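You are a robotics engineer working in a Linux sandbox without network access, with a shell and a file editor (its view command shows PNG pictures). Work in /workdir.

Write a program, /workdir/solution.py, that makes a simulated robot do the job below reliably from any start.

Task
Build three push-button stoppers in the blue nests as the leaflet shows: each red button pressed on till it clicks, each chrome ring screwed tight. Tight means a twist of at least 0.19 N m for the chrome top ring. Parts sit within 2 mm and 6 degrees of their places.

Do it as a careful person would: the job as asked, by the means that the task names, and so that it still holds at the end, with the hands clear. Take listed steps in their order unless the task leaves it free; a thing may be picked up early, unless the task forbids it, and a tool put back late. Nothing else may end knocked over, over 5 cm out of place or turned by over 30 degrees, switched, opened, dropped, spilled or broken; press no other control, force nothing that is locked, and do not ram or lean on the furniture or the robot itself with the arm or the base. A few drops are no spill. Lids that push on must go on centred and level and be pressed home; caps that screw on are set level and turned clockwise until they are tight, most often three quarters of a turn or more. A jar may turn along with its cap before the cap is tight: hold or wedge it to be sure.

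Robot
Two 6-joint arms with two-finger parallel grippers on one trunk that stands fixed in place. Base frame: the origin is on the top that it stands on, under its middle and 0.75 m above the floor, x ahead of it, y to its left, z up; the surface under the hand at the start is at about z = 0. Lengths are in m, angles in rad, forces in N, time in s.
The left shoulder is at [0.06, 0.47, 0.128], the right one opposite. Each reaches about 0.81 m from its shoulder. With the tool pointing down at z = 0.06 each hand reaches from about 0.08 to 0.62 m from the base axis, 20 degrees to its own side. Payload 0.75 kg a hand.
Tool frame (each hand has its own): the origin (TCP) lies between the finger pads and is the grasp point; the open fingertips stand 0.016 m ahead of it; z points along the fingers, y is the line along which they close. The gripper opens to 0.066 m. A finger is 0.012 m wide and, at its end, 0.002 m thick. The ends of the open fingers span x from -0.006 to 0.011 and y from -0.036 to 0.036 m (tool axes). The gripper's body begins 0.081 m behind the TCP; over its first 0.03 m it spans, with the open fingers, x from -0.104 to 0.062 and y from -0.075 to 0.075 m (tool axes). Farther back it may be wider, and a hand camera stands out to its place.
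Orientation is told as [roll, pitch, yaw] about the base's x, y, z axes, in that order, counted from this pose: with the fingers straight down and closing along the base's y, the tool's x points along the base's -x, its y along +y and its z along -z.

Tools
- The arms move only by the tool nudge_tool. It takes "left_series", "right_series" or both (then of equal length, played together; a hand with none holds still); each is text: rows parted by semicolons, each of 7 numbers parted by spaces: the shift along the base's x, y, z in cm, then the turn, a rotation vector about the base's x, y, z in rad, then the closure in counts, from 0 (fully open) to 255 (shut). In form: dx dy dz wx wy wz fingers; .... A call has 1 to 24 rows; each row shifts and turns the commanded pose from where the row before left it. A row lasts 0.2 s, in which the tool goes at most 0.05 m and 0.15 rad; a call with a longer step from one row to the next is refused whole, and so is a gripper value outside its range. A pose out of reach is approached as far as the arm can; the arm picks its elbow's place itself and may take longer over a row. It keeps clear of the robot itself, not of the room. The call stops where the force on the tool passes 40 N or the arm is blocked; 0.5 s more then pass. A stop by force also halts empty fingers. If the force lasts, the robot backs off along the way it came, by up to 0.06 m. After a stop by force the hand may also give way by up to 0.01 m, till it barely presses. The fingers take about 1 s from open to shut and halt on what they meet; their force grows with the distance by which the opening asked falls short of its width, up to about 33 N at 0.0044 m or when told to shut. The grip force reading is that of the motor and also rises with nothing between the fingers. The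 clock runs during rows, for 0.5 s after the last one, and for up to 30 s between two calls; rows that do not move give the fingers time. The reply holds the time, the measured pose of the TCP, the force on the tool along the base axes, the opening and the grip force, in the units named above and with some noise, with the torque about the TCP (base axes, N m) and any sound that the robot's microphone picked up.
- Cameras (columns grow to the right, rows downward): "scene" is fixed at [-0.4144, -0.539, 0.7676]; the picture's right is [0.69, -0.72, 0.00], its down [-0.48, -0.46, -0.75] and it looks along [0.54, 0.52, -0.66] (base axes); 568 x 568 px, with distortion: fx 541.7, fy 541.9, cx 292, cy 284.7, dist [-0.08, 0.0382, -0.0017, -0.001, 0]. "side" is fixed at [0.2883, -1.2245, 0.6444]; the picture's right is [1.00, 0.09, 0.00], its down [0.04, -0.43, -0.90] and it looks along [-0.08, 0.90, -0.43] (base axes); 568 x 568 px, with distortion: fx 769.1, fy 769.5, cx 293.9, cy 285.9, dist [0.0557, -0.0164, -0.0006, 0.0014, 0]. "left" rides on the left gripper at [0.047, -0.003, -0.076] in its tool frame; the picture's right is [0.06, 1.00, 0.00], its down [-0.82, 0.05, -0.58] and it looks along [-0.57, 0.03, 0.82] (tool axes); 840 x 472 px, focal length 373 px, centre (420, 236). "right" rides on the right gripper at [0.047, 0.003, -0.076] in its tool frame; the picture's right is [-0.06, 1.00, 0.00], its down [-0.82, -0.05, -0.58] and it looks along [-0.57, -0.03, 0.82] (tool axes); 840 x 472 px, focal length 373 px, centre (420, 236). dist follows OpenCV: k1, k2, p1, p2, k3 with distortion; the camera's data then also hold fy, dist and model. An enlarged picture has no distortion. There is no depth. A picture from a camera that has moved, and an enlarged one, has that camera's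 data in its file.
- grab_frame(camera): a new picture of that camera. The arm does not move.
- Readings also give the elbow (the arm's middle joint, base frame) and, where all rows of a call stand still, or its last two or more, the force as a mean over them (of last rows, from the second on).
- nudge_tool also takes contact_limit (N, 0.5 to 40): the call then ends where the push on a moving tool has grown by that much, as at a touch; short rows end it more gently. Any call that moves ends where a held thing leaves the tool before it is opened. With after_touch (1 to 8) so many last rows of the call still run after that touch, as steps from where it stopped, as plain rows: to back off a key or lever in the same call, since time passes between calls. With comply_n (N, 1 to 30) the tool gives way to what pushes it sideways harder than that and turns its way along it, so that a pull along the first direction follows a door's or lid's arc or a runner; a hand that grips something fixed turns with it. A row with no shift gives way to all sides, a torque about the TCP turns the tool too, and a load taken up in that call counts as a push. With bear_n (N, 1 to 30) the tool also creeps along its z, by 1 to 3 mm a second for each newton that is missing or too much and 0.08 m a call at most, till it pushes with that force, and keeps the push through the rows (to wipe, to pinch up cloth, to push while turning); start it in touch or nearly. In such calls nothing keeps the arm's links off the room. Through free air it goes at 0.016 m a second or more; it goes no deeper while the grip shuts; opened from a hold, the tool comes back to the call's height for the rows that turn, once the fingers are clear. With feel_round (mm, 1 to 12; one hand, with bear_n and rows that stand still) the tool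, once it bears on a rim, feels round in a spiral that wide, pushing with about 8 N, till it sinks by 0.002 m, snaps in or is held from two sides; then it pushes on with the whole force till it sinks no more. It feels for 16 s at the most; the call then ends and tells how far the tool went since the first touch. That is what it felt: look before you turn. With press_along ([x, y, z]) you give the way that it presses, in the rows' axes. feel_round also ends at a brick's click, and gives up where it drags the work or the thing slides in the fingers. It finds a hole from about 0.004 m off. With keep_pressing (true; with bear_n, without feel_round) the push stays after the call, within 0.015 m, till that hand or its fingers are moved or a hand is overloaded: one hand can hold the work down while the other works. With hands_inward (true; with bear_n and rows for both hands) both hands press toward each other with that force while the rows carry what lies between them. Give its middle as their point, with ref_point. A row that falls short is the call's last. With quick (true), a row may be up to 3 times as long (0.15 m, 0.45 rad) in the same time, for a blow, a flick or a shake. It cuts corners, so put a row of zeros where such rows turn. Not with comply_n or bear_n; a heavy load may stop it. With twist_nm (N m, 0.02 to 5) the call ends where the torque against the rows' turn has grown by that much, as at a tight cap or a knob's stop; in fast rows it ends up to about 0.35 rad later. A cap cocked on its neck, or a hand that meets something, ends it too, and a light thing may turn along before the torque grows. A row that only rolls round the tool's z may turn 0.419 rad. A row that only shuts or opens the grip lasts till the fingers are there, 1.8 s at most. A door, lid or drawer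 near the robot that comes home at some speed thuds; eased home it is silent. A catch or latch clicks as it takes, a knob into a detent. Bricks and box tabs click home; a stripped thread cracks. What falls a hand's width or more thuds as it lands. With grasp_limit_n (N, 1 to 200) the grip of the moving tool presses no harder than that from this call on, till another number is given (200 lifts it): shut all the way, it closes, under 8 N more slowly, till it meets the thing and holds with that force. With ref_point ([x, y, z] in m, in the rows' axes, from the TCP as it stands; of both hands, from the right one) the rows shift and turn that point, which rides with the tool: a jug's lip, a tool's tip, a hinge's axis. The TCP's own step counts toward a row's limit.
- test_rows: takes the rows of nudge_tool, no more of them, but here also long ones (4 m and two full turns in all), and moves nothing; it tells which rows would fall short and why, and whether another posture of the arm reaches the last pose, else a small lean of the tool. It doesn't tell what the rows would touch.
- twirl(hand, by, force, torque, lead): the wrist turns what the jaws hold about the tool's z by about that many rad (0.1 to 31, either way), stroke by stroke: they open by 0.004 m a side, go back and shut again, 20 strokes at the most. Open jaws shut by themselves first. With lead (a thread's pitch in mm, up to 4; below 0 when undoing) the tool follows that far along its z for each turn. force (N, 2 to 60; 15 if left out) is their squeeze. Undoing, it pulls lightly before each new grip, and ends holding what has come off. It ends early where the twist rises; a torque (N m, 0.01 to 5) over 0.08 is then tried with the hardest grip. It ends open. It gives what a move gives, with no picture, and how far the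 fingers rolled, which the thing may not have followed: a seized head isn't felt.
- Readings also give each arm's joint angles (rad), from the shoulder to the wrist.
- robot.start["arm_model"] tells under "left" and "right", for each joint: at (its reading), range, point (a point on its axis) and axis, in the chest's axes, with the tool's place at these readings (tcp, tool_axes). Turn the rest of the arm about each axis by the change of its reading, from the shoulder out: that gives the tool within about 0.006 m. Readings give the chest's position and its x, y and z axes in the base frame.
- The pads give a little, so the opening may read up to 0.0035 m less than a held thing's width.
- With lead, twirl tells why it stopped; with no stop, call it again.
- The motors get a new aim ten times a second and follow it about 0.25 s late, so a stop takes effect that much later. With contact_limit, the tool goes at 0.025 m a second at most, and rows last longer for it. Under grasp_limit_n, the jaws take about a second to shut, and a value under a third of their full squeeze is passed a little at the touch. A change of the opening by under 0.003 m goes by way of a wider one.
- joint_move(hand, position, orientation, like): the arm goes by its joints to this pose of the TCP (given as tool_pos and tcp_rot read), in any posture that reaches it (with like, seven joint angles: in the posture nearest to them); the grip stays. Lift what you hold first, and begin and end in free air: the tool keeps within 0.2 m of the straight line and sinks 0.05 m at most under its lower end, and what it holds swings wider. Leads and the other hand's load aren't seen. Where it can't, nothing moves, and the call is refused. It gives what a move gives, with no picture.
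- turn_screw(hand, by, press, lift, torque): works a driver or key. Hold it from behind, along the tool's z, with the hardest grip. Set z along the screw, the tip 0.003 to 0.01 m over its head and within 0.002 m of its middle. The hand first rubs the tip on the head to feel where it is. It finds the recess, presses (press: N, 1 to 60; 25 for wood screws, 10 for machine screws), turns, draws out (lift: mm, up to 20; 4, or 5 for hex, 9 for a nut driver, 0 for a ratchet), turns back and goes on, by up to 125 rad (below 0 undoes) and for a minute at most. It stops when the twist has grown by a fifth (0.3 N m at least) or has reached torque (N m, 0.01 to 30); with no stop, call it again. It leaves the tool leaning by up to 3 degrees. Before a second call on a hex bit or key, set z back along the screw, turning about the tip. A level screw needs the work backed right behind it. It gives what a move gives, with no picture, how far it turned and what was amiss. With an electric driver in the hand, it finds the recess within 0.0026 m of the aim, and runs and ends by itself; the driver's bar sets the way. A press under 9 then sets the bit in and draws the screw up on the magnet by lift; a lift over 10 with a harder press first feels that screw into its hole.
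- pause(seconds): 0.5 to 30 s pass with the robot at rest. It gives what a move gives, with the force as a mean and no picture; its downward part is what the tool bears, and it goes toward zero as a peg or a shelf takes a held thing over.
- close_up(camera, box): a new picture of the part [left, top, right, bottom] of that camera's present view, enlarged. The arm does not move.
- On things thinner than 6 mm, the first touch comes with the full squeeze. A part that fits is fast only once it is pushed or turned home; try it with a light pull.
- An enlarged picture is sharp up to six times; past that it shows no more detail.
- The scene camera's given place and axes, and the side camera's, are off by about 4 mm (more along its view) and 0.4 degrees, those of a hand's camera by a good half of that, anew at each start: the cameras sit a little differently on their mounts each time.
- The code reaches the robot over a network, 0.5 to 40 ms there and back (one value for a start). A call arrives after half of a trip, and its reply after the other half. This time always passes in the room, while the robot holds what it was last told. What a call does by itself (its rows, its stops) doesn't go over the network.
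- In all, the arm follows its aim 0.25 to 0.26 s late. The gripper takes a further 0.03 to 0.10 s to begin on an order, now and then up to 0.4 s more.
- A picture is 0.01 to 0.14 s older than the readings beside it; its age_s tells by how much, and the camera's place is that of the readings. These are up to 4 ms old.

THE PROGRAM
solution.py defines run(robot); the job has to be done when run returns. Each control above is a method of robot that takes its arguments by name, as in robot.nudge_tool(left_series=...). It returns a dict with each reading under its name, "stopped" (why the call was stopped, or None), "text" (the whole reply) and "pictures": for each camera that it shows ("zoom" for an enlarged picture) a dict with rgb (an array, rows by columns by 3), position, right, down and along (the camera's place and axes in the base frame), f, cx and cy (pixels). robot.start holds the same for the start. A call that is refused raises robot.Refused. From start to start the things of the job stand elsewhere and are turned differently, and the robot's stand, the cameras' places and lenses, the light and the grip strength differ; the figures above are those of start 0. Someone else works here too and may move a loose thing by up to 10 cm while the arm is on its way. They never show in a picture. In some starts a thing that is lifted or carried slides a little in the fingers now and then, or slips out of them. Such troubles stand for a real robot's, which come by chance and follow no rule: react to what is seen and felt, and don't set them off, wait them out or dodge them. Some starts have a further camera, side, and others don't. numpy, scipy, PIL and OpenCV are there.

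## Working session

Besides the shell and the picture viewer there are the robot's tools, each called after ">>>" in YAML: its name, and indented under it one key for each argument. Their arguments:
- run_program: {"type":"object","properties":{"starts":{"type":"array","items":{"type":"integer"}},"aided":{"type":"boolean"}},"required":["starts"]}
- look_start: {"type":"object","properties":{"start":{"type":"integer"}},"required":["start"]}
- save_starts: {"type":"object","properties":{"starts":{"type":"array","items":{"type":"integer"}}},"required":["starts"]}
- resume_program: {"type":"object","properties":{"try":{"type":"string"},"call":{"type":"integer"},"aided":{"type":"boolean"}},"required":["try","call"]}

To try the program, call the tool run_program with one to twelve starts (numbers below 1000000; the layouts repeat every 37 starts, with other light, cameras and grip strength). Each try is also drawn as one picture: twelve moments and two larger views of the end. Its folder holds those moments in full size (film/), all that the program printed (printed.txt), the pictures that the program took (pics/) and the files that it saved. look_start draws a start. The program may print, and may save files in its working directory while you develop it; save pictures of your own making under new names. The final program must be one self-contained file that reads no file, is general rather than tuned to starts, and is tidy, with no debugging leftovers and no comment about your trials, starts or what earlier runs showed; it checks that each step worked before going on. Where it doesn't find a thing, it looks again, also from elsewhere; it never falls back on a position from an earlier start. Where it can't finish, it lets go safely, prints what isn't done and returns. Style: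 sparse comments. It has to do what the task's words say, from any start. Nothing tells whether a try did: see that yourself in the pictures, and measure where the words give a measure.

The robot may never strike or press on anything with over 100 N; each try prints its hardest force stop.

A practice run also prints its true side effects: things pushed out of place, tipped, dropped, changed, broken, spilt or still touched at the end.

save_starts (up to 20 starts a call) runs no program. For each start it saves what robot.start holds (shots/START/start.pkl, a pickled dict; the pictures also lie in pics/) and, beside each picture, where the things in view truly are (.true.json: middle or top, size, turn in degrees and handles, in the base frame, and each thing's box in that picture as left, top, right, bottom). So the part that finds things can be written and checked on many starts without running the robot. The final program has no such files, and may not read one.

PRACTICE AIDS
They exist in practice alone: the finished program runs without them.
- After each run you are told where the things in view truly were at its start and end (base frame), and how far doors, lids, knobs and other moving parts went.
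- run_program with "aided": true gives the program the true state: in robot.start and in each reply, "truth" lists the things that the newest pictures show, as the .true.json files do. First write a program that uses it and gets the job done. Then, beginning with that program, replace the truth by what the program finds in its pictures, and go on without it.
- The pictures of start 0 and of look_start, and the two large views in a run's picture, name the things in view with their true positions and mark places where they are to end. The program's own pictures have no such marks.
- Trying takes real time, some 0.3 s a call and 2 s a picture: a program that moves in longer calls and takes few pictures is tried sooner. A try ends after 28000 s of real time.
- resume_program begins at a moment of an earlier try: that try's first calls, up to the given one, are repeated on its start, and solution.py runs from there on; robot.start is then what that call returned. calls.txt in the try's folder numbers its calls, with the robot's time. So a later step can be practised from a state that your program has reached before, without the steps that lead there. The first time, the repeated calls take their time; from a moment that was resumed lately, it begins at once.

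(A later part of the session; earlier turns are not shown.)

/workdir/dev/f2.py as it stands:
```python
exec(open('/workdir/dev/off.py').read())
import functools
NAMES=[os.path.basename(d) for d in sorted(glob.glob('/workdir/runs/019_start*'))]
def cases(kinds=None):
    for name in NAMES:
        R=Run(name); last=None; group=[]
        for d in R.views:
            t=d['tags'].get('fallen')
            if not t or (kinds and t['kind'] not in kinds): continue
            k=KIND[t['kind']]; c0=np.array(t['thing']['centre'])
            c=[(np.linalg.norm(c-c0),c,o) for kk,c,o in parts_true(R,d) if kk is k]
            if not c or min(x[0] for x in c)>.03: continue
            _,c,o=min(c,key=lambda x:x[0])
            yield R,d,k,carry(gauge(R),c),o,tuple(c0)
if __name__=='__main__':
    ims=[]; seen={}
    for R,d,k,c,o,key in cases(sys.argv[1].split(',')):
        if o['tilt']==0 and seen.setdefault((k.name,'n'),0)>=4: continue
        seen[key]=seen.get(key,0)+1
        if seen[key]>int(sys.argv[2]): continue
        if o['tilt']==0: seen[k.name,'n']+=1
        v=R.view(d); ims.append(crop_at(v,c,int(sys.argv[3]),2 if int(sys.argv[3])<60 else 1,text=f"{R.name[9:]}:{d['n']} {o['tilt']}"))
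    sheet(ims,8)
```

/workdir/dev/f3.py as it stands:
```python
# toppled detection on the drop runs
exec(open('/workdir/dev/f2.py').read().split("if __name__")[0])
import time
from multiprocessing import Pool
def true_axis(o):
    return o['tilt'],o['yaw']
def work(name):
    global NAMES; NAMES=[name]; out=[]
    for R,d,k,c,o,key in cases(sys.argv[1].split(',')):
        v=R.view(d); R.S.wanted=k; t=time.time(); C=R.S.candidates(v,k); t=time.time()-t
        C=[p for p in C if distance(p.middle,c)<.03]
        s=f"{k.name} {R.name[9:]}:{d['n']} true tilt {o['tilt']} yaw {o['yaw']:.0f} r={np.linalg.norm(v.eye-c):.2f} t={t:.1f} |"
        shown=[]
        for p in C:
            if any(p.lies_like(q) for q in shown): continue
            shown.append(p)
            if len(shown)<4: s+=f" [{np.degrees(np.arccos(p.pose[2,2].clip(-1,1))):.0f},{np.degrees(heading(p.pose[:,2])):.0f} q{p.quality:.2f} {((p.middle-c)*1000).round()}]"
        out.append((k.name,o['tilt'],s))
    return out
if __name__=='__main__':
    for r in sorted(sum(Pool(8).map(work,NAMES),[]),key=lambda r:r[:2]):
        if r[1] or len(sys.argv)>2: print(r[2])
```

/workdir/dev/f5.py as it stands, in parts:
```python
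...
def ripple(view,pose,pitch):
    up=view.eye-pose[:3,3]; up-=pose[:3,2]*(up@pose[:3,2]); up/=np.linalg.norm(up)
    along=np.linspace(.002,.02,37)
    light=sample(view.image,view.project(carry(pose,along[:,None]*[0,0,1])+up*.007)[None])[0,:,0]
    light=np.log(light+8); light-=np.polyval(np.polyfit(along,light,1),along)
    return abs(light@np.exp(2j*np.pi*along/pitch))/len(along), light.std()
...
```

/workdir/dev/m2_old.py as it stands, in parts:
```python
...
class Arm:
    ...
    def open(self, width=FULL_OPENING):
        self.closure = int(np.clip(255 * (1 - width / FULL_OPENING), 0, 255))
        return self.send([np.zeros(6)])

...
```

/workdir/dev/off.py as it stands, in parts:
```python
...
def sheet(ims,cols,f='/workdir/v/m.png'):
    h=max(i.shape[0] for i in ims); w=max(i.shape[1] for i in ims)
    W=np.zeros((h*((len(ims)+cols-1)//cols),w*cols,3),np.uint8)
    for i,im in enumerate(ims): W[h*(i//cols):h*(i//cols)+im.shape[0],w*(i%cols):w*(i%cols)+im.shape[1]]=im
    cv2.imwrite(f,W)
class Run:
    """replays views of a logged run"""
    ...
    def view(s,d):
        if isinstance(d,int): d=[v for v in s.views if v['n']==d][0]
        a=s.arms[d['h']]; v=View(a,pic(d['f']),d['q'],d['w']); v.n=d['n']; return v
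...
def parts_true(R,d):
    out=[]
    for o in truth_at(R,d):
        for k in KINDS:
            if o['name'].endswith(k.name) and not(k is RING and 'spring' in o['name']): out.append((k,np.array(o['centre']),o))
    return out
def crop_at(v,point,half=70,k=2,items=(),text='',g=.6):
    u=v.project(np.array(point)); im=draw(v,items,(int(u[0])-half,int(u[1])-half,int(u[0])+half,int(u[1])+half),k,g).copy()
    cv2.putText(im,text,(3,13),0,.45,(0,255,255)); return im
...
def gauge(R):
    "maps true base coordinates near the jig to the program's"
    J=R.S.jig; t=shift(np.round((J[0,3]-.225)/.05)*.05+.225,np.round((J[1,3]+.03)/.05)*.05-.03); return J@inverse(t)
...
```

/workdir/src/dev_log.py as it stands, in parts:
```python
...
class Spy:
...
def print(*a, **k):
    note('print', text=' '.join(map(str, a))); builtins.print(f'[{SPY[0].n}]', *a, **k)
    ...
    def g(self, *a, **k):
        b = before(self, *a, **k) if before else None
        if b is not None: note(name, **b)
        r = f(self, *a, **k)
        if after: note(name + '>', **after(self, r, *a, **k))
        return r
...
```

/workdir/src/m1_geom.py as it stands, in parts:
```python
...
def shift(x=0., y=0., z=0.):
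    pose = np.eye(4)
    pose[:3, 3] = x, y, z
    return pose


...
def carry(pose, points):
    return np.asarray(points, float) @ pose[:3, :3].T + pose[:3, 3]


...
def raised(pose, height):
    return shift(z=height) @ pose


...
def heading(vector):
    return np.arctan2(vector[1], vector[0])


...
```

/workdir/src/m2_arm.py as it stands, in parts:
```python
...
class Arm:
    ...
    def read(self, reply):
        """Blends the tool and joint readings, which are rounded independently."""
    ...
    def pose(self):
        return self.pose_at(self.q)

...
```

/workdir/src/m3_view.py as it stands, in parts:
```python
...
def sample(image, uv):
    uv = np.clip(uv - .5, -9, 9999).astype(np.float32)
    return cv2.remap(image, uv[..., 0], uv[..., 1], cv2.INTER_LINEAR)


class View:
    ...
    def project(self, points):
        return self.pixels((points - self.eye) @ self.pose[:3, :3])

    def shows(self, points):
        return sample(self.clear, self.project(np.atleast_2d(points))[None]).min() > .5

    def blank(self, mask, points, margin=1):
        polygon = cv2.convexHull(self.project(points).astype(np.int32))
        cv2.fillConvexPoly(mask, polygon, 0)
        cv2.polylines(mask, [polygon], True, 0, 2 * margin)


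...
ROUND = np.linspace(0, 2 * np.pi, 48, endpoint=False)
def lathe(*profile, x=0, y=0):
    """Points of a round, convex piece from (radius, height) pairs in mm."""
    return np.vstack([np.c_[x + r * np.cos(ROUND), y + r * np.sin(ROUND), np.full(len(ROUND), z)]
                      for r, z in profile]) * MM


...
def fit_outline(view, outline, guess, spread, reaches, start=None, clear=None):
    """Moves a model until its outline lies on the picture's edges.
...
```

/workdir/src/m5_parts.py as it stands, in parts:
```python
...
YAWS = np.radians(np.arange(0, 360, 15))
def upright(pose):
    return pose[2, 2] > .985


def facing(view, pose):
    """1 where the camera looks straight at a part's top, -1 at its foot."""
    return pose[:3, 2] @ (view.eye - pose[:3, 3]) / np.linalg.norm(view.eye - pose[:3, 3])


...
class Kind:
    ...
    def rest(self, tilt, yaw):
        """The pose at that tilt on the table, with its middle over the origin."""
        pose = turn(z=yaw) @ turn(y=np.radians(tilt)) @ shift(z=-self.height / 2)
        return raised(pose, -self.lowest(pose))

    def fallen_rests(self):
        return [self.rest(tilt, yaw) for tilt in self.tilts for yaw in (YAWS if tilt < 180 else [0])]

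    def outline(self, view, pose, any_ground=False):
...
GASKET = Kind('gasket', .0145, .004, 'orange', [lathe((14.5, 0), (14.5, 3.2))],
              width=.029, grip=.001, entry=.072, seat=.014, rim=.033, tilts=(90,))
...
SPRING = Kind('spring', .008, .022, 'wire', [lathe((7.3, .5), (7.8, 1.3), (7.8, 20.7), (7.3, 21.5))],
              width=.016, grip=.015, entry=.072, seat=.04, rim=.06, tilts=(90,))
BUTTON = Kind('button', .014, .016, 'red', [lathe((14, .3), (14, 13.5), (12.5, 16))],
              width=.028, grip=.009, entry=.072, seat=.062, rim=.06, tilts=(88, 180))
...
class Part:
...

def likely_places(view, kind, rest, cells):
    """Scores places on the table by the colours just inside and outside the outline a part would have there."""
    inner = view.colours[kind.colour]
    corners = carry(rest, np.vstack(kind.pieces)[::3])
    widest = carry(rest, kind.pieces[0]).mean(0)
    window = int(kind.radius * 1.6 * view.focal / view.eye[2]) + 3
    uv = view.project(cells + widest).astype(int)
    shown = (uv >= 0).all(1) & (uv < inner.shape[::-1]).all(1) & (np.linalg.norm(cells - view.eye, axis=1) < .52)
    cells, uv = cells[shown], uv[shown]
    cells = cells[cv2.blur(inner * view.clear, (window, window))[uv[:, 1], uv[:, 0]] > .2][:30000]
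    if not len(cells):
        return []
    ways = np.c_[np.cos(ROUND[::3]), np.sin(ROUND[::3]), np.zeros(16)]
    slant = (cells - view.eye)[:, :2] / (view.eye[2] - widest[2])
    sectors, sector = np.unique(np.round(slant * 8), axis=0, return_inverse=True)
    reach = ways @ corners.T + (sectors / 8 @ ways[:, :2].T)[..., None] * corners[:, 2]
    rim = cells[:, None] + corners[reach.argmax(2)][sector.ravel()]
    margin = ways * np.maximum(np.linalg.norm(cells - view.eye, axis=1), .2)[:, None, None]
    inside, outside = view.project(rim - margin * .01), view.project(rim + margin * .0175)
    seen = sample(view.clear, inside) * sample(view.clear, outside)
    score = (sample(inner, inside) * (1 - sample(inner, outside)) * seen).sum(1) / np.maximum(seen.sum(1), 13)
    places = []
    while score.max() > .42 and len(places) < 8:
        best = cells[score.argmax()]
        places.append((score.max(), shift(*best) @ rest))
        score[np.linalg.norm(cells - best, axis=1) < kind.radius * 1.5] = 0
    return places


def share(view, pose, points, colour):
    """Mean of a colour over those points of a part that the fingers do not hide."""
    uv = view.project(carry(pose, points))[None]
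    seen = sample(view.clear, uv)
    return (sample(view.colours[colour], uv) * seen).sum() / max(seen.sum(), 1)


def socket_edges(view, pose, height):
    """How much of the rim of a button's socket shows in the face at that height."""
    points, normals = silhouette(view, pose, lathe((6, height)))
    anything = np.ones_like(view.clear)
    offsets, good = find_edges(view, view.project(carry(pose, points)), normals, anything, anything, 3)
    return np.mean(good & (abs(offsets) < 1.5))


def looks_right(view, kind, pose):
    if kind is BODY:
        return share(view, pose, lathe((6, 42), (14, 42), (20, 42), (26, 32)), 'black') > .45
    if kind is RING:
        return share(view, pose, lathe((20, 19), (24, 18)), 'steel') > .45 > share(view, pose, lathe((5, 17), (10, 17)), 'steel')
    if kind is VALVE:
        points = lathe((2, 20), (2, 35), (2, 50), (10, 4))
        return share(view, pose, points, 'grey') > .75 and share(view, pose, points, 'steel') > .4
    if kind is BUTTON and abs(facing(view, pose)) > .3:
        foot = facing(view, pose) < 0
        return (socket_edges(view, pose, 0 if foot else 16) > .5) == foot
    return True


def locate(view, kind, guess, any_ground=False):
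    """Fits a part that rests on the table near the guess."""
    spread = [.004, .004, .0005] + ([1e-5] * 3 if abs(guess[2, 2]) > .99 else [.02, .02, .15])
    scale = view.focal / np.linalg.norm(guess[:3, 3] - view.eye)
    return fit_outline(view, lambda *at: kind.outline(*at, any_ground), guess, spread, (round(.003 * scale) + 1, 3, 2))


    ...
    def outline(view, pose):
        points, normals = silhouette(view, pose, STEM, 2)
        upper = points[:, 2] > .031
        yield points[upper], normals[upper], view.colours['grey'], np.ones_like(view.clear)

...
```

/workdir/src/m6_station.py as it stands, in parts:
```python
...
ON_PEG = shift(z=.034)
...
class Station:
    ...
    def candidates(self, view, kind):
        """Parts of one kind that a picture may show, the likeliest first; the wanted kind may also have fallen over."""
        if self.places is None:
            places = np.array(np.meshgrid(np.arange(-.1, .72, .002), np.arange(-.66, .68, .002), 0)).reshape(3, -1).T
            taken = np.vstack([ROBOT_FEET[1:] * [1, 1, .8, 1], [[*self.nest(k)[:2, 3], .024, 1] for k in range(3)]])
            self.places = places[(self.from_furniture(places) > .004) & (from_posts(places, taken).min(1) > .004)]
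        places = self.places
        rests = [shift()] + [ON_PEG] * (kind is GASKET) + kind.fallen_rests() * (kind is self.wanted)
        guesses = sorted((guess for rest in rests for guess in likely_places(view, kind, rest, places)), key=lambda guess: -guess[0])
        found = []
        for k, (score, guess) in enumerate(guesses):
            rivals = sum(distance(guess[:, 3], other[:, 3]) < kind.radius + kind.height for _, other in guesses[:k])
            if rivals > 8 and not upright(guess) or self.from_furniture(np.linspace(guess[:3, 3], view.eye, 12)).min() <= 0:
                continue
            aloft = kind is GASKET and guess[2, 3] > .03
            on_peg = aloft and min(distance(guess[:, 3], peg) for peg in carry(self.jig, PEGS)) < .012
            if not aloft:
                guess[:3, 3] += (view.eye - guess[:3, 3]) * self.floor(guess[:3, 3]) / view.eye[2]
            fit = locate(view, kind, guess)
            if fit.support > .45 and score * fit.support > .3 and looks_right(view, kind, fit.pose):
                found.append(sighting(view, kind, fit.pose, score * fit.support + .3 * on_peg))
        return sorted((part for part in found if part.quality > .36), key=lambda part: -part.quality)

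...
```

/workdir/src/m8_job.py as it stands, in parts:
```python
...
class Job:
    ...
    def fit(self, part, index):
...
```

```bash
cd /workdir; python3 - <<'E'
p='src/m5_parts.py'; s=open(p).read()
a=s.index("def likely_places("); b=s.index("    ways = np.c_[np.cos(ROUND[::3])")
s=s[:a]+'''def coloured_places(view, kind, rest, cells):
    """Those places on the table where a picture has enough of a part's colour."""
    inner = view.colours[kind.colour]
    window = int(kind.radius * 1.6 * view.focal / view.eye[2]) + 3
    uv = view.project(cells + [0, 0, carry(rest, kind.pieces[0])[:, 2].mean()]).astype(int)
    shown = (uv >= 0).all(1) & (uv < inner.shape[::-1]).all(1) & (np.linalg.norm(cells - view.eye, axis=1) < .52)
    cells, uv = cells[shown], uv[shown]
    return cells[cv2.blur(inner * view.clear, (window, window))[uv[:, 1], uv[:, 0]] > .2][:30000]


def likely_places(view, kind, rest, cells):
    """Scores places on the table by the colours just inside and outside the outline a part would have there."""
    if not len(cells):
        return []
    inner, corners = view.colours[kind.colour], carry(rest, np.vstack(kind.pieces)[::3])
'''+s[b:]
s=s.replace("(view.eye[2] - widest[2])","(view.eye[2] - corners[:, 2].mean())")
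s=s.replace('''    return True


def locate(''','''    return kind is not SPRING or upright(pose) or ripple(view, pose) > .1


def locate(''')
s=s.replace('''def looks_right(view, kind, pose):''','''def ripple(view, pose):
    """How strongly the brightness along a lying spring follows the pitch of its coils."""
    along = np.linspace(.002, .02, 37)
    light = np.log(sample(view.image, view.project(raised(pose, .007)[:3, 3] + along[:, None] * pose[:3, 2])[None])[0, :, 0] + 8)
    return abs(np.mean((light - light.mean()) * np.exp(2j * np.pi * along / .0045)))


def looks_right(view, kind, pose):''')
open(p,'w').write(s)
p='src/m6_station.py'; s=open(p).read()
a=s.index("        places = self.places\n"); b=s.index("        found = []\n        for k, (score")
s=s[:a]+'''        guesses = []
        for rests in [[shift()]] + [[ON_PEG]] * (kind is GASKET) + kind.fallen_rests() * (kind is self.wanted):
            places = coloured_places(view, kind, rests[0], self.places)
            guesses += [guess for rest in rests for guess in likely_places(view, kind, rest, places)]
        guesses.sort(key=lambda guess: -guess[0])
'''+s[b:]
open(p,'w').write(s)
p='src/m5_parts.py'; s=open(p).read()
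s=s.replace("return [self.rest(tilt, yaw) for tilt in self.tilts for yaw in (YAWS if tilt < 180 else [0])]","return [[self.rest(tilt, yaw) for yaw in (YAWS if tilt < 180 else [0])] for tilt in self.tilts]")
s=s.replace('''    return fit_outline(view, lambda *at: kind.outline(*at, any_ground), guess, spread, (round(.003 * scale) + 1, 3, 2))
''','''    fit = fit_outline(view, lambda *at: kind.outline(*at, any_ground), guess, spread, (round(.003 * scale) + 1, 3, 2))
    gaps = kind is SPRING and not upright(guess) and abs(facing(view, guess)) < .65
    return replace(fit, support=min(fit.support + .3 * gaps, 1))
''')
open(p,'w').write(s)
E
sed -i 's/Pool(8)/Pool(2)/' dev/f3.py; time python3 dev/f3.py spring,gasket,button,body
```

```text
body 3:235 true tilt 62 yaw 32 r=0.17 t=1.2 |
body 3:237 true tilt 62 yaw 32 r=0.17 t=3.6 | [61,-85 q0.69 [-2.  1.  4.]]
body 3:240 true tilt 62 yaw 32 r=0.19 t=6.8 |
body 3:242 true tilt 62 yaw 32 r=0.29 t=2.8 |
body 5:409 true tilt 62 yaw -58 r=0.29 t=3.2 |
body 5:411 true tilt 62 yaw -58 r=0.20 t=2.7 |
body 5:206 true tilt 90 yaw -165 r=0.17 t=1.3 |
body 5:208 true tilt 90 yaw -165 r=0.17 t=2.0 |
body 5:211 true tilt 90 yaw -165 r=0.18 t=3.2 |
body 5:213 true tilt 90 yaw -165 r=0.29 t=2.8 |
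body 14:256 true tilt 180 yaw -162 r=0.17 t=1.6 | [180,48 q0.48 [-1.  4. -0.]]
body 14:258 true tilt 180 yaw -162 r=0.17 t=2.3 | [180,-77 q0.55 [-1.  6. -1.]]
body 14:261 true tilt 180 yaw -162 r=0.18 t=6.7 |
body 14:263 true tilt 180 yaw -162 r=0.29 t=2.8 |
body 14:481 true tilt 180 yaw -161 r=0.17 t=1.9 | [180,-119 q0.60 [-1.  3. -0.]]
body 14:483 true tilt 180 yaw -161 r=0.17 t=2.6 | [180,-105 q0.43 [-0.  5. -0.]]
body 14:486 true tilt 180 yaw -161 r=0.18 t=6.8 |
body 14:488 true tilt 180 yaw -161 r=0.29 t=2.9 |
body 16:366 true tilt 180 yaw -19 r=0.17 t=1.7 | [180,62 q0.55 [-0. -4.  1.]]
body 16:368 true tilt 180 yaw -19 r=0.17 t=1.2 | [180,-47 q0.53 [-2. -2. -0.]]
body 16:371 true tilt 180 yaw -19 r=0.18 t=5.7 |
body 16:373 true tilt 180 yaw -19 r=0.29 t=2.7 |
button 16:453 true tilt 86 yaw 0 r=0.18 t=0.3 | [86,-90 q1.00 [0. 0. 1.]] [88,90 q0.70 [0. 2. 0.]]
button 16:455 true tilt 86 yaw 0 r=0.18 t=0.2 | [86,-89 q0.98 [0. 1. 1.]] [88,90 q0.68 [0. 2. 0.]]
button 16:458 true tilt 86 yaw 0 r=0.18 t=0.5 | [87,-89 q1.00 [-0.  1.  1.]] [88,93 q0.90 [-0.  2.  0.]]
button 16:460 true tilt 86 yaw 0 r=0.30 t=0.4 | [0,-73 q0.82 [ 1.  5. -6.]]
button 14:118 true tilt 89 yaw 36 r=0.29 t=0.7 | [88,118 q0.96 [0. 1. 0.]] [0,113 q0.84 [ 4. -4. -6.]] [88,93 q0.52 [1. 1. 0.]]
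button 14:120 true tilt 89 yaw 36 r=0.20 t=0.6 | [88,128 q1.00 [-1.  0.  0.]] [88,-165 q0.86 [-2. -1.  0.]] [0,176 q0.52 [ 6. -3. -6.]]
button 5:309 true tilt 165 yaw -50 r=0.18 t=0.6 | [0,-165 q0.75 [ 2.  1. -3.]] [180,13 q0.71 [ 1.  1. -3.]]
button 5:311 true tilt 165 yaw -50 r=0.18 t=0.5 | [0,-88 q0.69 [-1.  1. -3.]] [180,63 q0.66 [-0.  1. -3.]]
button 5:314 true tilt 165 yaw -50 r=0.19 t=0.2 | [0,102 q0.56 [ 2. -3. -3.]] [180,5 q0.49 [ 2. -2. -3.]] [89,133 q0.46 [ 0. -0.  3.]]
button 5:316 true tilt 165 yaw -50 r=0.30 t=0.5 | [0,146 q0.82 [ 4.  2. -3.]] [88,160 q0.61 [-2. -1.  3.]] [88,177 q0.60 [-2. -1.  3.]]
button 0:195 true tilt 180 yaw 26 r=0.18 t=0.4 | [180,149 q0.93 [-1. -1.  0.]] [0,54 q0.93 [-0. -0.  0.]]
button 0:197 true tilt 180 yaw 26 r=0.18 t=0.6 | [0,65 q0.86 [-1.  0. -0.]] [180,130 q0.85 [-0. -0. -1.]]
button 0:200 true tilt 180 yaw 26 r=0.19 t=0.4 | [87,144 q0.50 [-4.  2.  6.]]
button 0:202 true tilt 180 yaw 26 r=0.30 t=0.5 | [0,163 q0.93 [-1. -0.  0.]] [88,167 q0.62 [-5. -4.  6.]] [88,105 q0.50 [-4. -5.  6.]]
button 0:355 true tilt 180 yaw 26 r=0.18 t=0.2 | [0,51 q0.93 [-0. -0.  0.]] [180,31 q0.90 [-1. -1. -0.]]
button 0:357 true tilt 180 yaw 26 r=0.18 t=0.6 | [0,88 q0.90 [-1.  0. -0.]]
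button 0:360 true tilt 180 yaw 26 r=0.18 t=0.6 | [0,-31 q0.96 [-1. -0.  1.]] [180,-141 q0.91 [-1.  0.  0.]] [87,134 q0.58 [-4.  2.  6.]]
button 0:362 true tilt 180 yaw 26 r=0.30 t=0.5 | [0,-172 q0.96 [-1. -0.  0.]] [88,104 q0.48 [-4. -5.  6.]]
button 19:332 true tilt 180 yaw 98 r=0.18 t=0.4 |
button 19:334 true tilt 180 yaw 98 r=0.18 t=0.5 | [0,44 q0.87 [ 1. -1.  0.]]
button 19:337 true tilt 180 yaw 98 r=0.19 t=0.5 |
button 19:339 true tilt 180 yaw 98 r=0.30 t=0.2 | [88,125 q0.54 [-3.  2.  6.]]
button 3:407 true tilt 180 yaw 169 r=0.18 t=0.5 | [0,60 q0.96 [0. 1. 1.]]
button 3:409 true tilt 180 yaw 169 r=0.18 t=0.6 | [0,138 q0.94 [-0.  1.  0.]]
button 3:412 true tilt 180 yaw 169 r=0.19 t=0.2 | [180,-133 q0.85 [-1.  1.  0.]]
button 3:414 true tilt 180 yaw 169 r=0.30 t=0.4 | [0,-172 q0.93 [0. 1. 0.]]
gasket 14:285 true tilt 14 yaw 36 r=0.18 t=0.3 | [0,-86 q0.63 [ 0. -1. -3.]]
gasket 14:287 true tilt 14 yaw 36 r=0.18 t=0.4 | [0,-124 q0.82 [ 0.  1. -3.]]
gasket 14:290 true tilt 14 yaw 36 r=0.19 t=0.2 | [0,-114 q0.39 [-2. -2. -3.]]
gasket 14:292 true tilt 14 yaw 36 r=0.30 t=0.3 | [90,121 q0.79 [-6.  5.  9.]] [0,-70 q0.52 [ 2. -1. -3.]]
gasket 3:464 true tilt 18 yaw -29 r=0.19 t=0.3 | [0,70 q0.84 [ 2. -1. -4.]]
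gasket 3:466 true tilt 18 yaw -29 r=0.19 t=0.1 | [0,61 q0.73 [ 1.  1. -4.]]
gasket 3:469 true tilt 18 yaw -29 r=0.20 t=0.1 | [0,86 q0.58 [ 1. -3. -4.]]
gasket 3:471 true tilt 18 yaw -29 r=0.30 t=0.3 | [91,13 q0.85 [-5. -1.  8.]] [0,22 q0.52 [ 5. -1. -4.]]
gasket 19:229 true tilt 42 yaw -117 r=0.18 t=0.5 | [0,44 q0.65 [ 3. -2. -3.]]
gasket 19:231 true tilt 42 yaw -117 r=0.18 t=0.7 |
gasket 19:234 true tilt 42 yaw -117 r=0.19 t=0.4 | [89,20 q0.48 [3. 3. 9.]]
gasket 19:237 true tilt 42 yaw -117 r=0.20 t=0.4 | [0,-170 q0.41 [ 2. -0. -3.]]
gasket 0:443 true tilt 90 yaw -5 r=0.18 t=0.2 | [91,-94 q0.73 [ 0. -1.  0.]]
gasket 0:445 true tilt 90 yaw -5 r=0.18 t=0.2 | [91,86 q1.00 [ 0. -0.  1.]]
gasket 0:448 true tilt 90 yaw -5 r=0.19 t=0.2 | [90,86 q0.97 [0. 1. 0.]]
gasket 0:469 true tilt 90 yaw -143 r=0.18 t=0.2 |
gasket 16:337 true tilt 166 yaw -75 r=0.18 t=0.4 | [0,-20 q0.85 [ 0. -1. -4.]]
gasket 16:339 true tilt 166 yaw -75 r=0.19 t=0.6 | [0,-55 q0.92 [ 0.  0. -4.]]
gasket 16:342 true tilt 166 yaw -75 r=0.20 t=0.5 | [0,19 q0.75 [-2. -3. -4.]]
gasket 16:344 true tilt 166 yaw -75 r=0.30 t=0.3 | [91,-28 q0.73 [-6.  3.  8.]]
gasket 14:313 true tilt 171 yaw 174 r=0.19 t=0.3 | [0,166 q0.59 [ 0.  0. -2.]]
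gasket 14:315 true tilt 171 yaw 174 r=0.19 t=0.4 | [0,93 q0.65 [ 1.  1. -2.]]
gasket 14:318 true tilt 171 yaw 174 r=0.20 t=0.6 |
gasket 14:320 true tilt 171 yaw 174 r=0.30 t=0.5 | [0,55 q0.48 [ 2. -1. -2.]] [90,128 q0.45 [  0. -14.  11.]]
gasket 12:274 true tilt 180 yaw -39 r=0.19 t=0.5 | [0,-43 q1.00 [-1. -0. -0.]]
gasket 12:276 true tilt 180 yaw -39 r=0.19 t=0.4 | [0,75 q1.00 [-1. -0. -0.]]
gasket 12:279 true tilt 180 yaw -39 r=0.20 t=0.6 | [0,-95 q0.63 [-1.  0. -0.]]
gasket 12:281 true tilt 180 yaw -39 r=0.31 t=0.6 | [0,-44 q0.73 [-1.  0. -0.]] [91,-24 q0.69 [-10.   3.  12.]]
gasket 3:377 true tilt 180 yaw 99 r=0.19 t=0.2 | [0,-32 q0.99 [ 0. -1. -0.]]
gasket 3:379 true tilt 180 yaw 99 r=0.19 t=0.3 | [0,101 q0.98 [ 0. -1. -0.]]
gasket 3:382 true tilt 180 yaw 99 r=0.20 t=0.2 | [0,166 q0.66 [-0. -1. -0.]]
gasket 3:384 true tilt 180 yaw 99 r=0.30 t=0.2 | [0,-43 q0.68 [ 1. -0. -0.]] [89,131 q0.55 [-7.  6. 13.]]
gasket 9:161 true tilt 180 yaw -122 r=0.18 t=0.2 | [0,-1 q0.94 [-1.  0. -0.]]
gasket 9:163 true tilt 180 yaw -122 r=0.18 t=0.2 | [0,47 q0.97 [-1. -0. -0.]]
gasket 9:166 true tilt 180 yaw -122 r=0.19 t=0.3 | [0,-92 q0.74 [-1.  0. -0.]]
gasket 9:168 true tilt 180 yaw -122 r=0.30 t=0.3 | [90,-23 q0.72 [-10.   4.  12.]] [0,-21 q0.66 [-1.  0. -0.]]
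spring 12:157 true tilt 90 yaw -114 r=0.18 t=0.8 |
spring 12:159 true tilt 90 yaw -114 r=0.19 t=1.1 | [90,-35 q0.49 [-0.  0. -0.]] [90,160 q0.43 [-1. -1. -0.]]
spring 12:162 true tilt 90 yaw -114 r=0.19 t=0.7 | [90,157 q0.53 [ 0.  0. -0.]] [90,141 q0.51 [ 1.  1. -0.]]
spring 12:164 true tilt 90 yaw -114 r=0.30 t=1.3 | [90,156 q0.65 [ 0.  0. -0.]] [90,-43 q0.52 [-1. -2. -0.]]
spring 14:142 true tilt 90 yaw 101 r=0.18 t=0.9 | [90,11 q0.57 [ 1.  1. -0.]] [90,-152 q0.40 [ 1. -1. -0.]]
spring 14:144 true tilt 90 yaw 101 r=0.18 t=1.6 | [90,19 q0.58 [-0.  1. -0.]]
spring 14:147 true tilt 90 yaw 101 r=0.18 t=0.8 | [91,-167 q0.52 [ 0.  1. -0.]] [90,-152 q0.38 [ 1.  0. -0.]]
spring 14:149 true tilt 90 yaw 101 r=0.30 t=1.3 | [90,13 q0.55 [-0.  0. -0.]] [90,-4 q0.54 [-0.  1. -0.]] [90,162 q0.40 [ 1. -2. -0.]]
spring 19:259 true tilt 90 yaw 166 r=0.19 t=1.2 |
spring 19:261 true tilt 90 yaw 166 r=0.18 t=1.1 | [90,77 q0.37 [ 3. -0. -0.]]
spring 19:264 true tilt 90 yaw 166 r=0.20 t=1.4 |
spring 19:266 true tilt 90 yaw 166 r=0.30 t=1.7 | [90,74 q0.59 [ 1. -0. -0.]] [90,98 q0.45 [ 1.  0. -0.]]
spring 19:287 true tilt 90 yaw 26 r=0.19 t=1.0 | [90,119 q0.45 [ 4.  2. -0.]]
spring 19:289 true tilt 90 yaw 26 r=0.19 t=1.4 | [90,-56 q0.45 [ 0.  0. -0.]] [90,89 q0.36 [ 2.  2. -0.]]
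spring 19:292 true tilt 90 yaw 26 r=0.20 t=0.8 | [90,-75 q0.40 [ 3. -1. -0.]]
spring 19:294 true tilt 90 yaw 26 r=0.30 t=0.9 |
spring 3:293 true tilt 90 yaw -62 r=0.19 t=0.5 | [90,23 q0.54 [ 2. -3. -0.]]
spring 3:295 true tilt 90 yaw -62 r=0.19 t=0.7 | [90,31 q0.90 [ 1. -0. -0.]]
spring 3:297 true tilt 90 yaw -62 r=0.30 t=0.7 | [90,26 q0.65 [ 2. -1. -0.]] [90,2 q0.58 [ 2. -1. -0.]] [90,43 q0.43 [ 3. -3. -0.]]
spring 3:299 true tilt 90 yaw -62 r=0.20 t=0.3 | [90,29 q0.53 [ 2. -0. -0.]] [90,-18 q0.41 [ 4. -6. -0.]]
spring 5:235 true tilt 90 yaw -35 r=0.30 t=0.7 | [90,-40 q0.53 [ 6.  2. -0.]] [90,68 q0.52 [ 1.  0. -0.]] [90,86 q0.45 [-2.  1. -0.]]
spring 5:237 true tilt 90 yaw -35 r=0.20 t=1.5 |
spring 9:346 true tilt 90 yaw 105 r=0.18 t=0.5 | [90,-164 q0.37 [ 1. -6. -0.]]
spring 9:348 true tilt 90 yaw 105 r=0.18 t=1.0 |
spring 9:351 true tilt 90 yaw 105 r=0.18 t=0.4 | [90,23 q0.42 [-1. -1. -0.]]
spring 9:353 true tilt 90 yaw 105 r=0.29 t=0.8 |
spring 9:405 true tilt 90 yaw 45 r=0.18 t=0.2 |
spring 9:407 true tilt 90 yaw 45 r=0.18 t=0.7 | [90,138 q0.46 [-3. -3. -0.]]
spring 9:410 true tilt 90 yaw 45 r=0.19 t=0.4 | [90,-46 q0.57 [-1. -0. -0.]] [90,153 q0.42 [-1.  1. -0.]]
spring 9:412 true tilt 90 yaw 45 r=0.29 t=0.8 | [90,136 q0.60 [-3. -2. -0.]] [90,119 q0.45 [-2. -1. -0.]] [90,-27 q0.42 [-1. -1. -0.]]
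spring 0:167 true tilt 180 yaw 147 r=0.18 t=0.5 | [0,-165 q0.74 [-1. -1. -0.]]
spring 0:169 true tilt 180 yaw 147 r=0.18 t=1.4 | [0,-80 q0.86 [-1. -1. -0.]]
spring 0:172 true tilt 180 yaw 147 r=0.18 t=1.0 | [0,165 q0.96 [-1. -1.  0.]] [90,-53 q0.63 [ 1. -4. -3.]]
spring 0:174 true tilt 180 yaw 147 r=0.30 t=1.0 | [0,111 q1.00 [-2. -2.  0.]]
spring 0:384 true tilt 180 yaw -47 r=0.18 t=1.2 | [0,-112 q0.82 [ 0.  1. -0.]]
spring 0:386 true tilt 180 yaw -47 r=0.18 t=0.9 | [0,-104 q0.90 [-0.  1. -0.]]
spring 0:389 true tilt 180 yaw -47 r=0.18 t=1.5 | [0,-151 q0.98 [-0.  0. -0.]] [90,-7 q0.71 [ 3. -0. -3.]]
spring 0:391 true tilt 180 yaw -47 r=0.29 t=1.5 | [0,-74 q0.88 [-0.  0. -0.]]
real	2m25.803s
user	4m36.389s
sys	0m1.281s
```

```bash
cd /workdir; cat > dev/f6.py <<'E'
exec(open('/workdir/dev/f2.py').read().split("if __name__")[0])
ims=[]
for R,d,k,c,o,key in cases([sys.argv[1]]):
    if o['tilt']<40: continue
    v=R.view(d); tilt=min(k.tilts,key=lambda t:abs(t-o['tilt']))
    cells=np.array(np.meshgrid(np.arange(-.014,.015,.002)+c[0],np.arange(-.014,.015,.002)+c[1],0)).reshape(3,-1).T
    G=[g for yaw in (YAWS if tilt<180 else [0]) for g in likely_places(v,k,k.rest(tilt,yaw),cells)]
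    G.sort(key=lambda g:-g[0]); F=[(locate(v,k,g),s,i) for i,(s,g) in enumerate(G)]
    if not F: print(R.name,d['n'],'none'); continue
    fit,s,i=max(F,key=lambda f:f[0].support*f[1])
    print(R.name,d['n'],o['tilt'],'rank',i,'score %.2f sup %.2f'%(s,fit.support),looks_right(v,k,fit.pose),'head %.0f'%np.degrees(heading(fit.pose[:,2])), 'black %.2f'%share(v, fit.pose, lathe((6, 42), (14, 42), (20, 42), (26, 32)), 'black'))
    u=v.project(c).astype(int); h=int(sys.argv[2])
    ims.append(crop_at(v,c,h,1,[(k.outline,fit.pose,(0,0,255))],text=f"{R.name[9:]}:{d['n']}"))
    m=cv2.copyMakeBorder(np.dstack([v.colours[k.colour],v.colours['black'],v.colours[k.colour]]),199,199,199,199,0)[u[1]+199-h:u[1]+199+h,u[0]+199-h:u[0]+199+h]
    ims.append((m*255).astype(np.uint8))
sheet(ims[:48],8)
E
python3 dev/f6.py body 95
```

```text
019_start14 256 180 rank 0 score 0.85 sup 0.47 True head 61 black 0.82
019_start14 258 180 rank 0 score 0.89 sup 0.61 True head -75 black 0.91
019_start14 261 180 rank 0 score 0.72 sup 0.35 True head -57 black 0.87
019_start14 263 180 rank 0 score 0.65 sup 0.45 True head 7 black 0.69
019_start14 481 180 rank 0 score 0.86 sup 0.72 True head -116 black 0.86
019_start14 483 180 rank 0 score 0.88 sup 0.51 True head -103 black 0.91
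019_start14 486 180 rank 0 score 0.55 sup 0.31 True head -61 black 0.75
019_start14 488 180 rank 0 score 0.63 sup 0.40 True head -56 black 0.70
019_start16 366 180 rank 0 score 0.93 sup 0.60 True head 65 black 0.91
019_start16 368 180 rank 0 score 0.94 sup 0.71 True head -30 black 0.95
019_start16 371 180 rank 0 score 0.68 sup 0.38 True head 143 black 0.82
019_start16 373 180 rank 0 score 0.71 sup 0.48 True head 14 black 0.72
019_start3 235 62 rank 0 score 0.65 sup 0.33 True head -83 black 0.64
019_start3 237 62 rank 0 score 0.93 sup 0.75 True head -85 black 0.97
019_start3 240 62 rank 0 score 0.59 sup 0.54 True head -85 black 0.77
019_start3 242 62 rank 0 score 0.62 sup 0.55 False head -87 black 0.44
019_start5 206 90 rank 4 score 0.56 sup 0.56 False head 104 black 0.33
019_start5 208 90 rank 3 score 0.53 sup 0.37 True head 107 black 0.92
019_start5 211 90 rank 0 score 0.53 sup 0.19 False head 104 black 0.35
019_start5 213 90 rank 1 score 0.62 sup 0.26 False head 89 black 0.26
019_start5 409 62 rank 1 score 0.65 sup 0.34 True head -122 black 0.51
019_start5 411 62 rank 5 score 0.61 sup 0.53 True head -121 black 0.93
```

View /workdir/v/m.png

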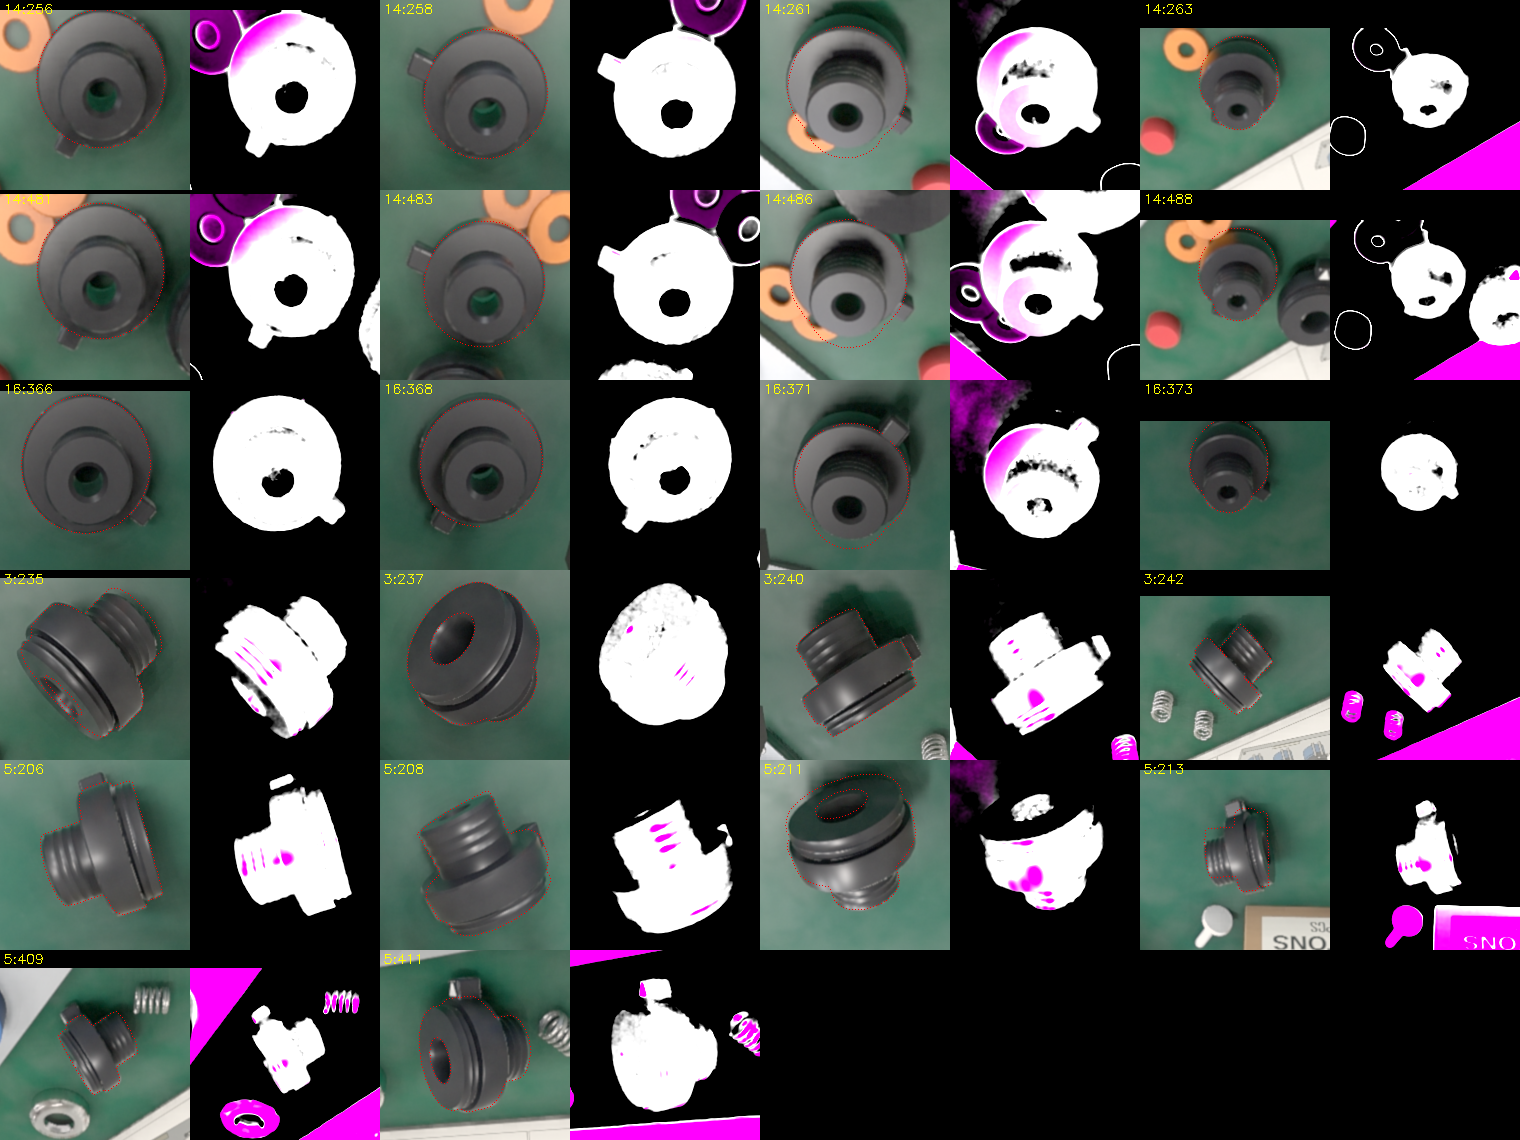

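```bash
cd /workdir; python3 - <<'E'
p='src/m5_parts.py'; s=open(p).read()
a=s.index("def socket_edges("); b=s.index("def ripple(")
s=s[:a]+'''def overlap(view, kind, pose):
    """How much more of a part's colour lies inside its outline than in a band round it."""
    outside = np.ones_like(view.clear)
    for piece in kind.pieces:
        view.blank(outside, carry(pose, piece), 0)
    size = 2 * int(.004 * view.focal / np.linalg.norm(pose[:3, 3] - view.eye)) + 1
    band = outside - cv2.erode(outside, np.ones((size, size)))
    inner = cv2.morphologyEx(view.colours[kind.colour], cv2.MORPH_CLOSE, np.ones((size // 2, size // 2)))
    inside, round_it = ((inner * view.clear * mask).sum() / max(mask.sum(), 1) for mask in (1 - outside, band))
    return inside - round_it


def dimple(view, pose, height):
    """How much darker than the rest the middle of a button's face gets."""
    middle, rest = (sample(view.image, view.project(carry(pose, lathe(*((r, height) for r in radii))))[None])[0, :, 0]
                    for radii in ((2, 3, 4, 5, 6), (9, 10)))
    return 1 - np.percentile(middle, 5) / np.percentile(rest, 10)


'''+s[b:]
s=s.replace("(socket_edges(view, pose, 0 if foot else 16) > .5) == foot","(dimple(view, pose, 0 if foot else 16) > .1) == foot")
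s=s.replace('''    fit = fit_outline(view, lambda *at: kind.outline(*at, any_ground), guess, spread, (round(.003 * scale) + 1, 3, 2))
    gaps = kind is SPRING and not upright(guess) and abs(facing(view, guess)) < .65
    return replace(fit, support=min(fit.support + .3 * gaps, 1))
''','''    return fit_outline(view, lambda *at: kind.outline(*at, any_ground), guess, spread, (round(.003 * scale) + 1, 3, 2))
''')
open(p,'w').write(s)
p='src/m3_view.py'; s=open(p).read()
s=s.replace("        cv2.polylines(mask, [polygon], True, 0, 2 * margin)","        cv2.polylines(mask, [polygon], True, 0, max(2 * margin, 1))")
open(p,'w').write(s)
E
cat > dev/f7.py <<'E'
exec(open('/workdir/dev/f2.py').read().split("if __name__")[0])
k=BUTTON; P=[];N=[]
for R,d,k,c,o,key in cases(['button']):
    if o['tilt'] not in (0,180,165): continue
    v=R.view(d); fit=locate(v,k,shift(c[0],c[1],c[2]-.008)); (N if o['tilt']==0 else P).append(round(float(dimple(v,fit.pose,16)),2))
print('hollow',sorted(P)); print('plain',sorted(N))
N=[]
for n in (8,9,10,11,12,13,14,15,16,17,19):
    R=Run(f'018_start{n}')
    for d in R.views[18:]:
        T=[c for kk,c,o in parts_true(R,d) if kk is k and c[2]<.012]
        if not T or (np.random.rand()>.12 and d['tags'].get('sight>',{}).get('kind')!='button'): continue
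        v=R.view(d)
        for c in T:
            c=carry(gauge(R),c)
            if np.linalg.norm(c-v.eye)>.5 or not v.shows(c): continue
            fit=locate(v,k,shift(c[0],c[1],c[2]-.008))
            if fit.support>.6 and facing(v,fit.pose)>.3: N.append((round(float(dimple(v,fit.pose,16)),2),n,d['n'],round(float(np.linalg.norm(c-v.eye)),2)))
print(len(N),sorted(N)[-12:])
E
time python3 dev/f7.py
```

```text
hollow [0.53, 0.57, 0.58, 0.63, 0.64, 0.65, 0.68, 0.69, 0.7, 0.7, 0.71, 0.72, 0.72, 0.73, 0.78, 0.79, 0.8, 0.81, 0.82, 0.85]
plain [-0.15, -0.15, -0.11, -0.07, -0.07, -0.06, -0.06, -0.04, -0.04, -0.04, -0.04, -0.03, -0.03, -0.03, -0.03, -0.02, -0.01, -0.01, -0.01, -0.01, -0.01, -0.01, -0.01, -0.01, -0.01, -0.01, -0.01, -0.01, -0.0, -0.0, -0.0, -0.0, 0.01, 0.01]
73 [(-0.0, 15, 99, 0.3), (-0.0, 15, 542, 0.19), (-0.0, 16, 485, 0.19), (-0.0, 16, 545, 0.2), (-0.0, 16, 548, 0.12), (-0.0, 19, 570, 0.21), (-0.0, 19, 573, 0.12), (0.01, 17, 589, 0.12), (0.02, 14, 634, 0.12), (nan, 17, 472, 0.26), (0.02, 17, 586, 0.19), (nan, 19, 541, 0.29)]/workdir/src/m5_parts.py:156: RuntimeWarning: divide by zero encountered in scalar divide
  return 1 - np.percentile(middle, 5) / np.percentile(rest, 10)
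/workdir/src/m5_parts.py:156: RuntimeWarning: invalid value encountered in scalar divide
  return 1 - np.percentile(middle, 5) / np.percentile(rest, 10)

real	0m14.876s
user	0m14.594s
sys	0m0.257s
```

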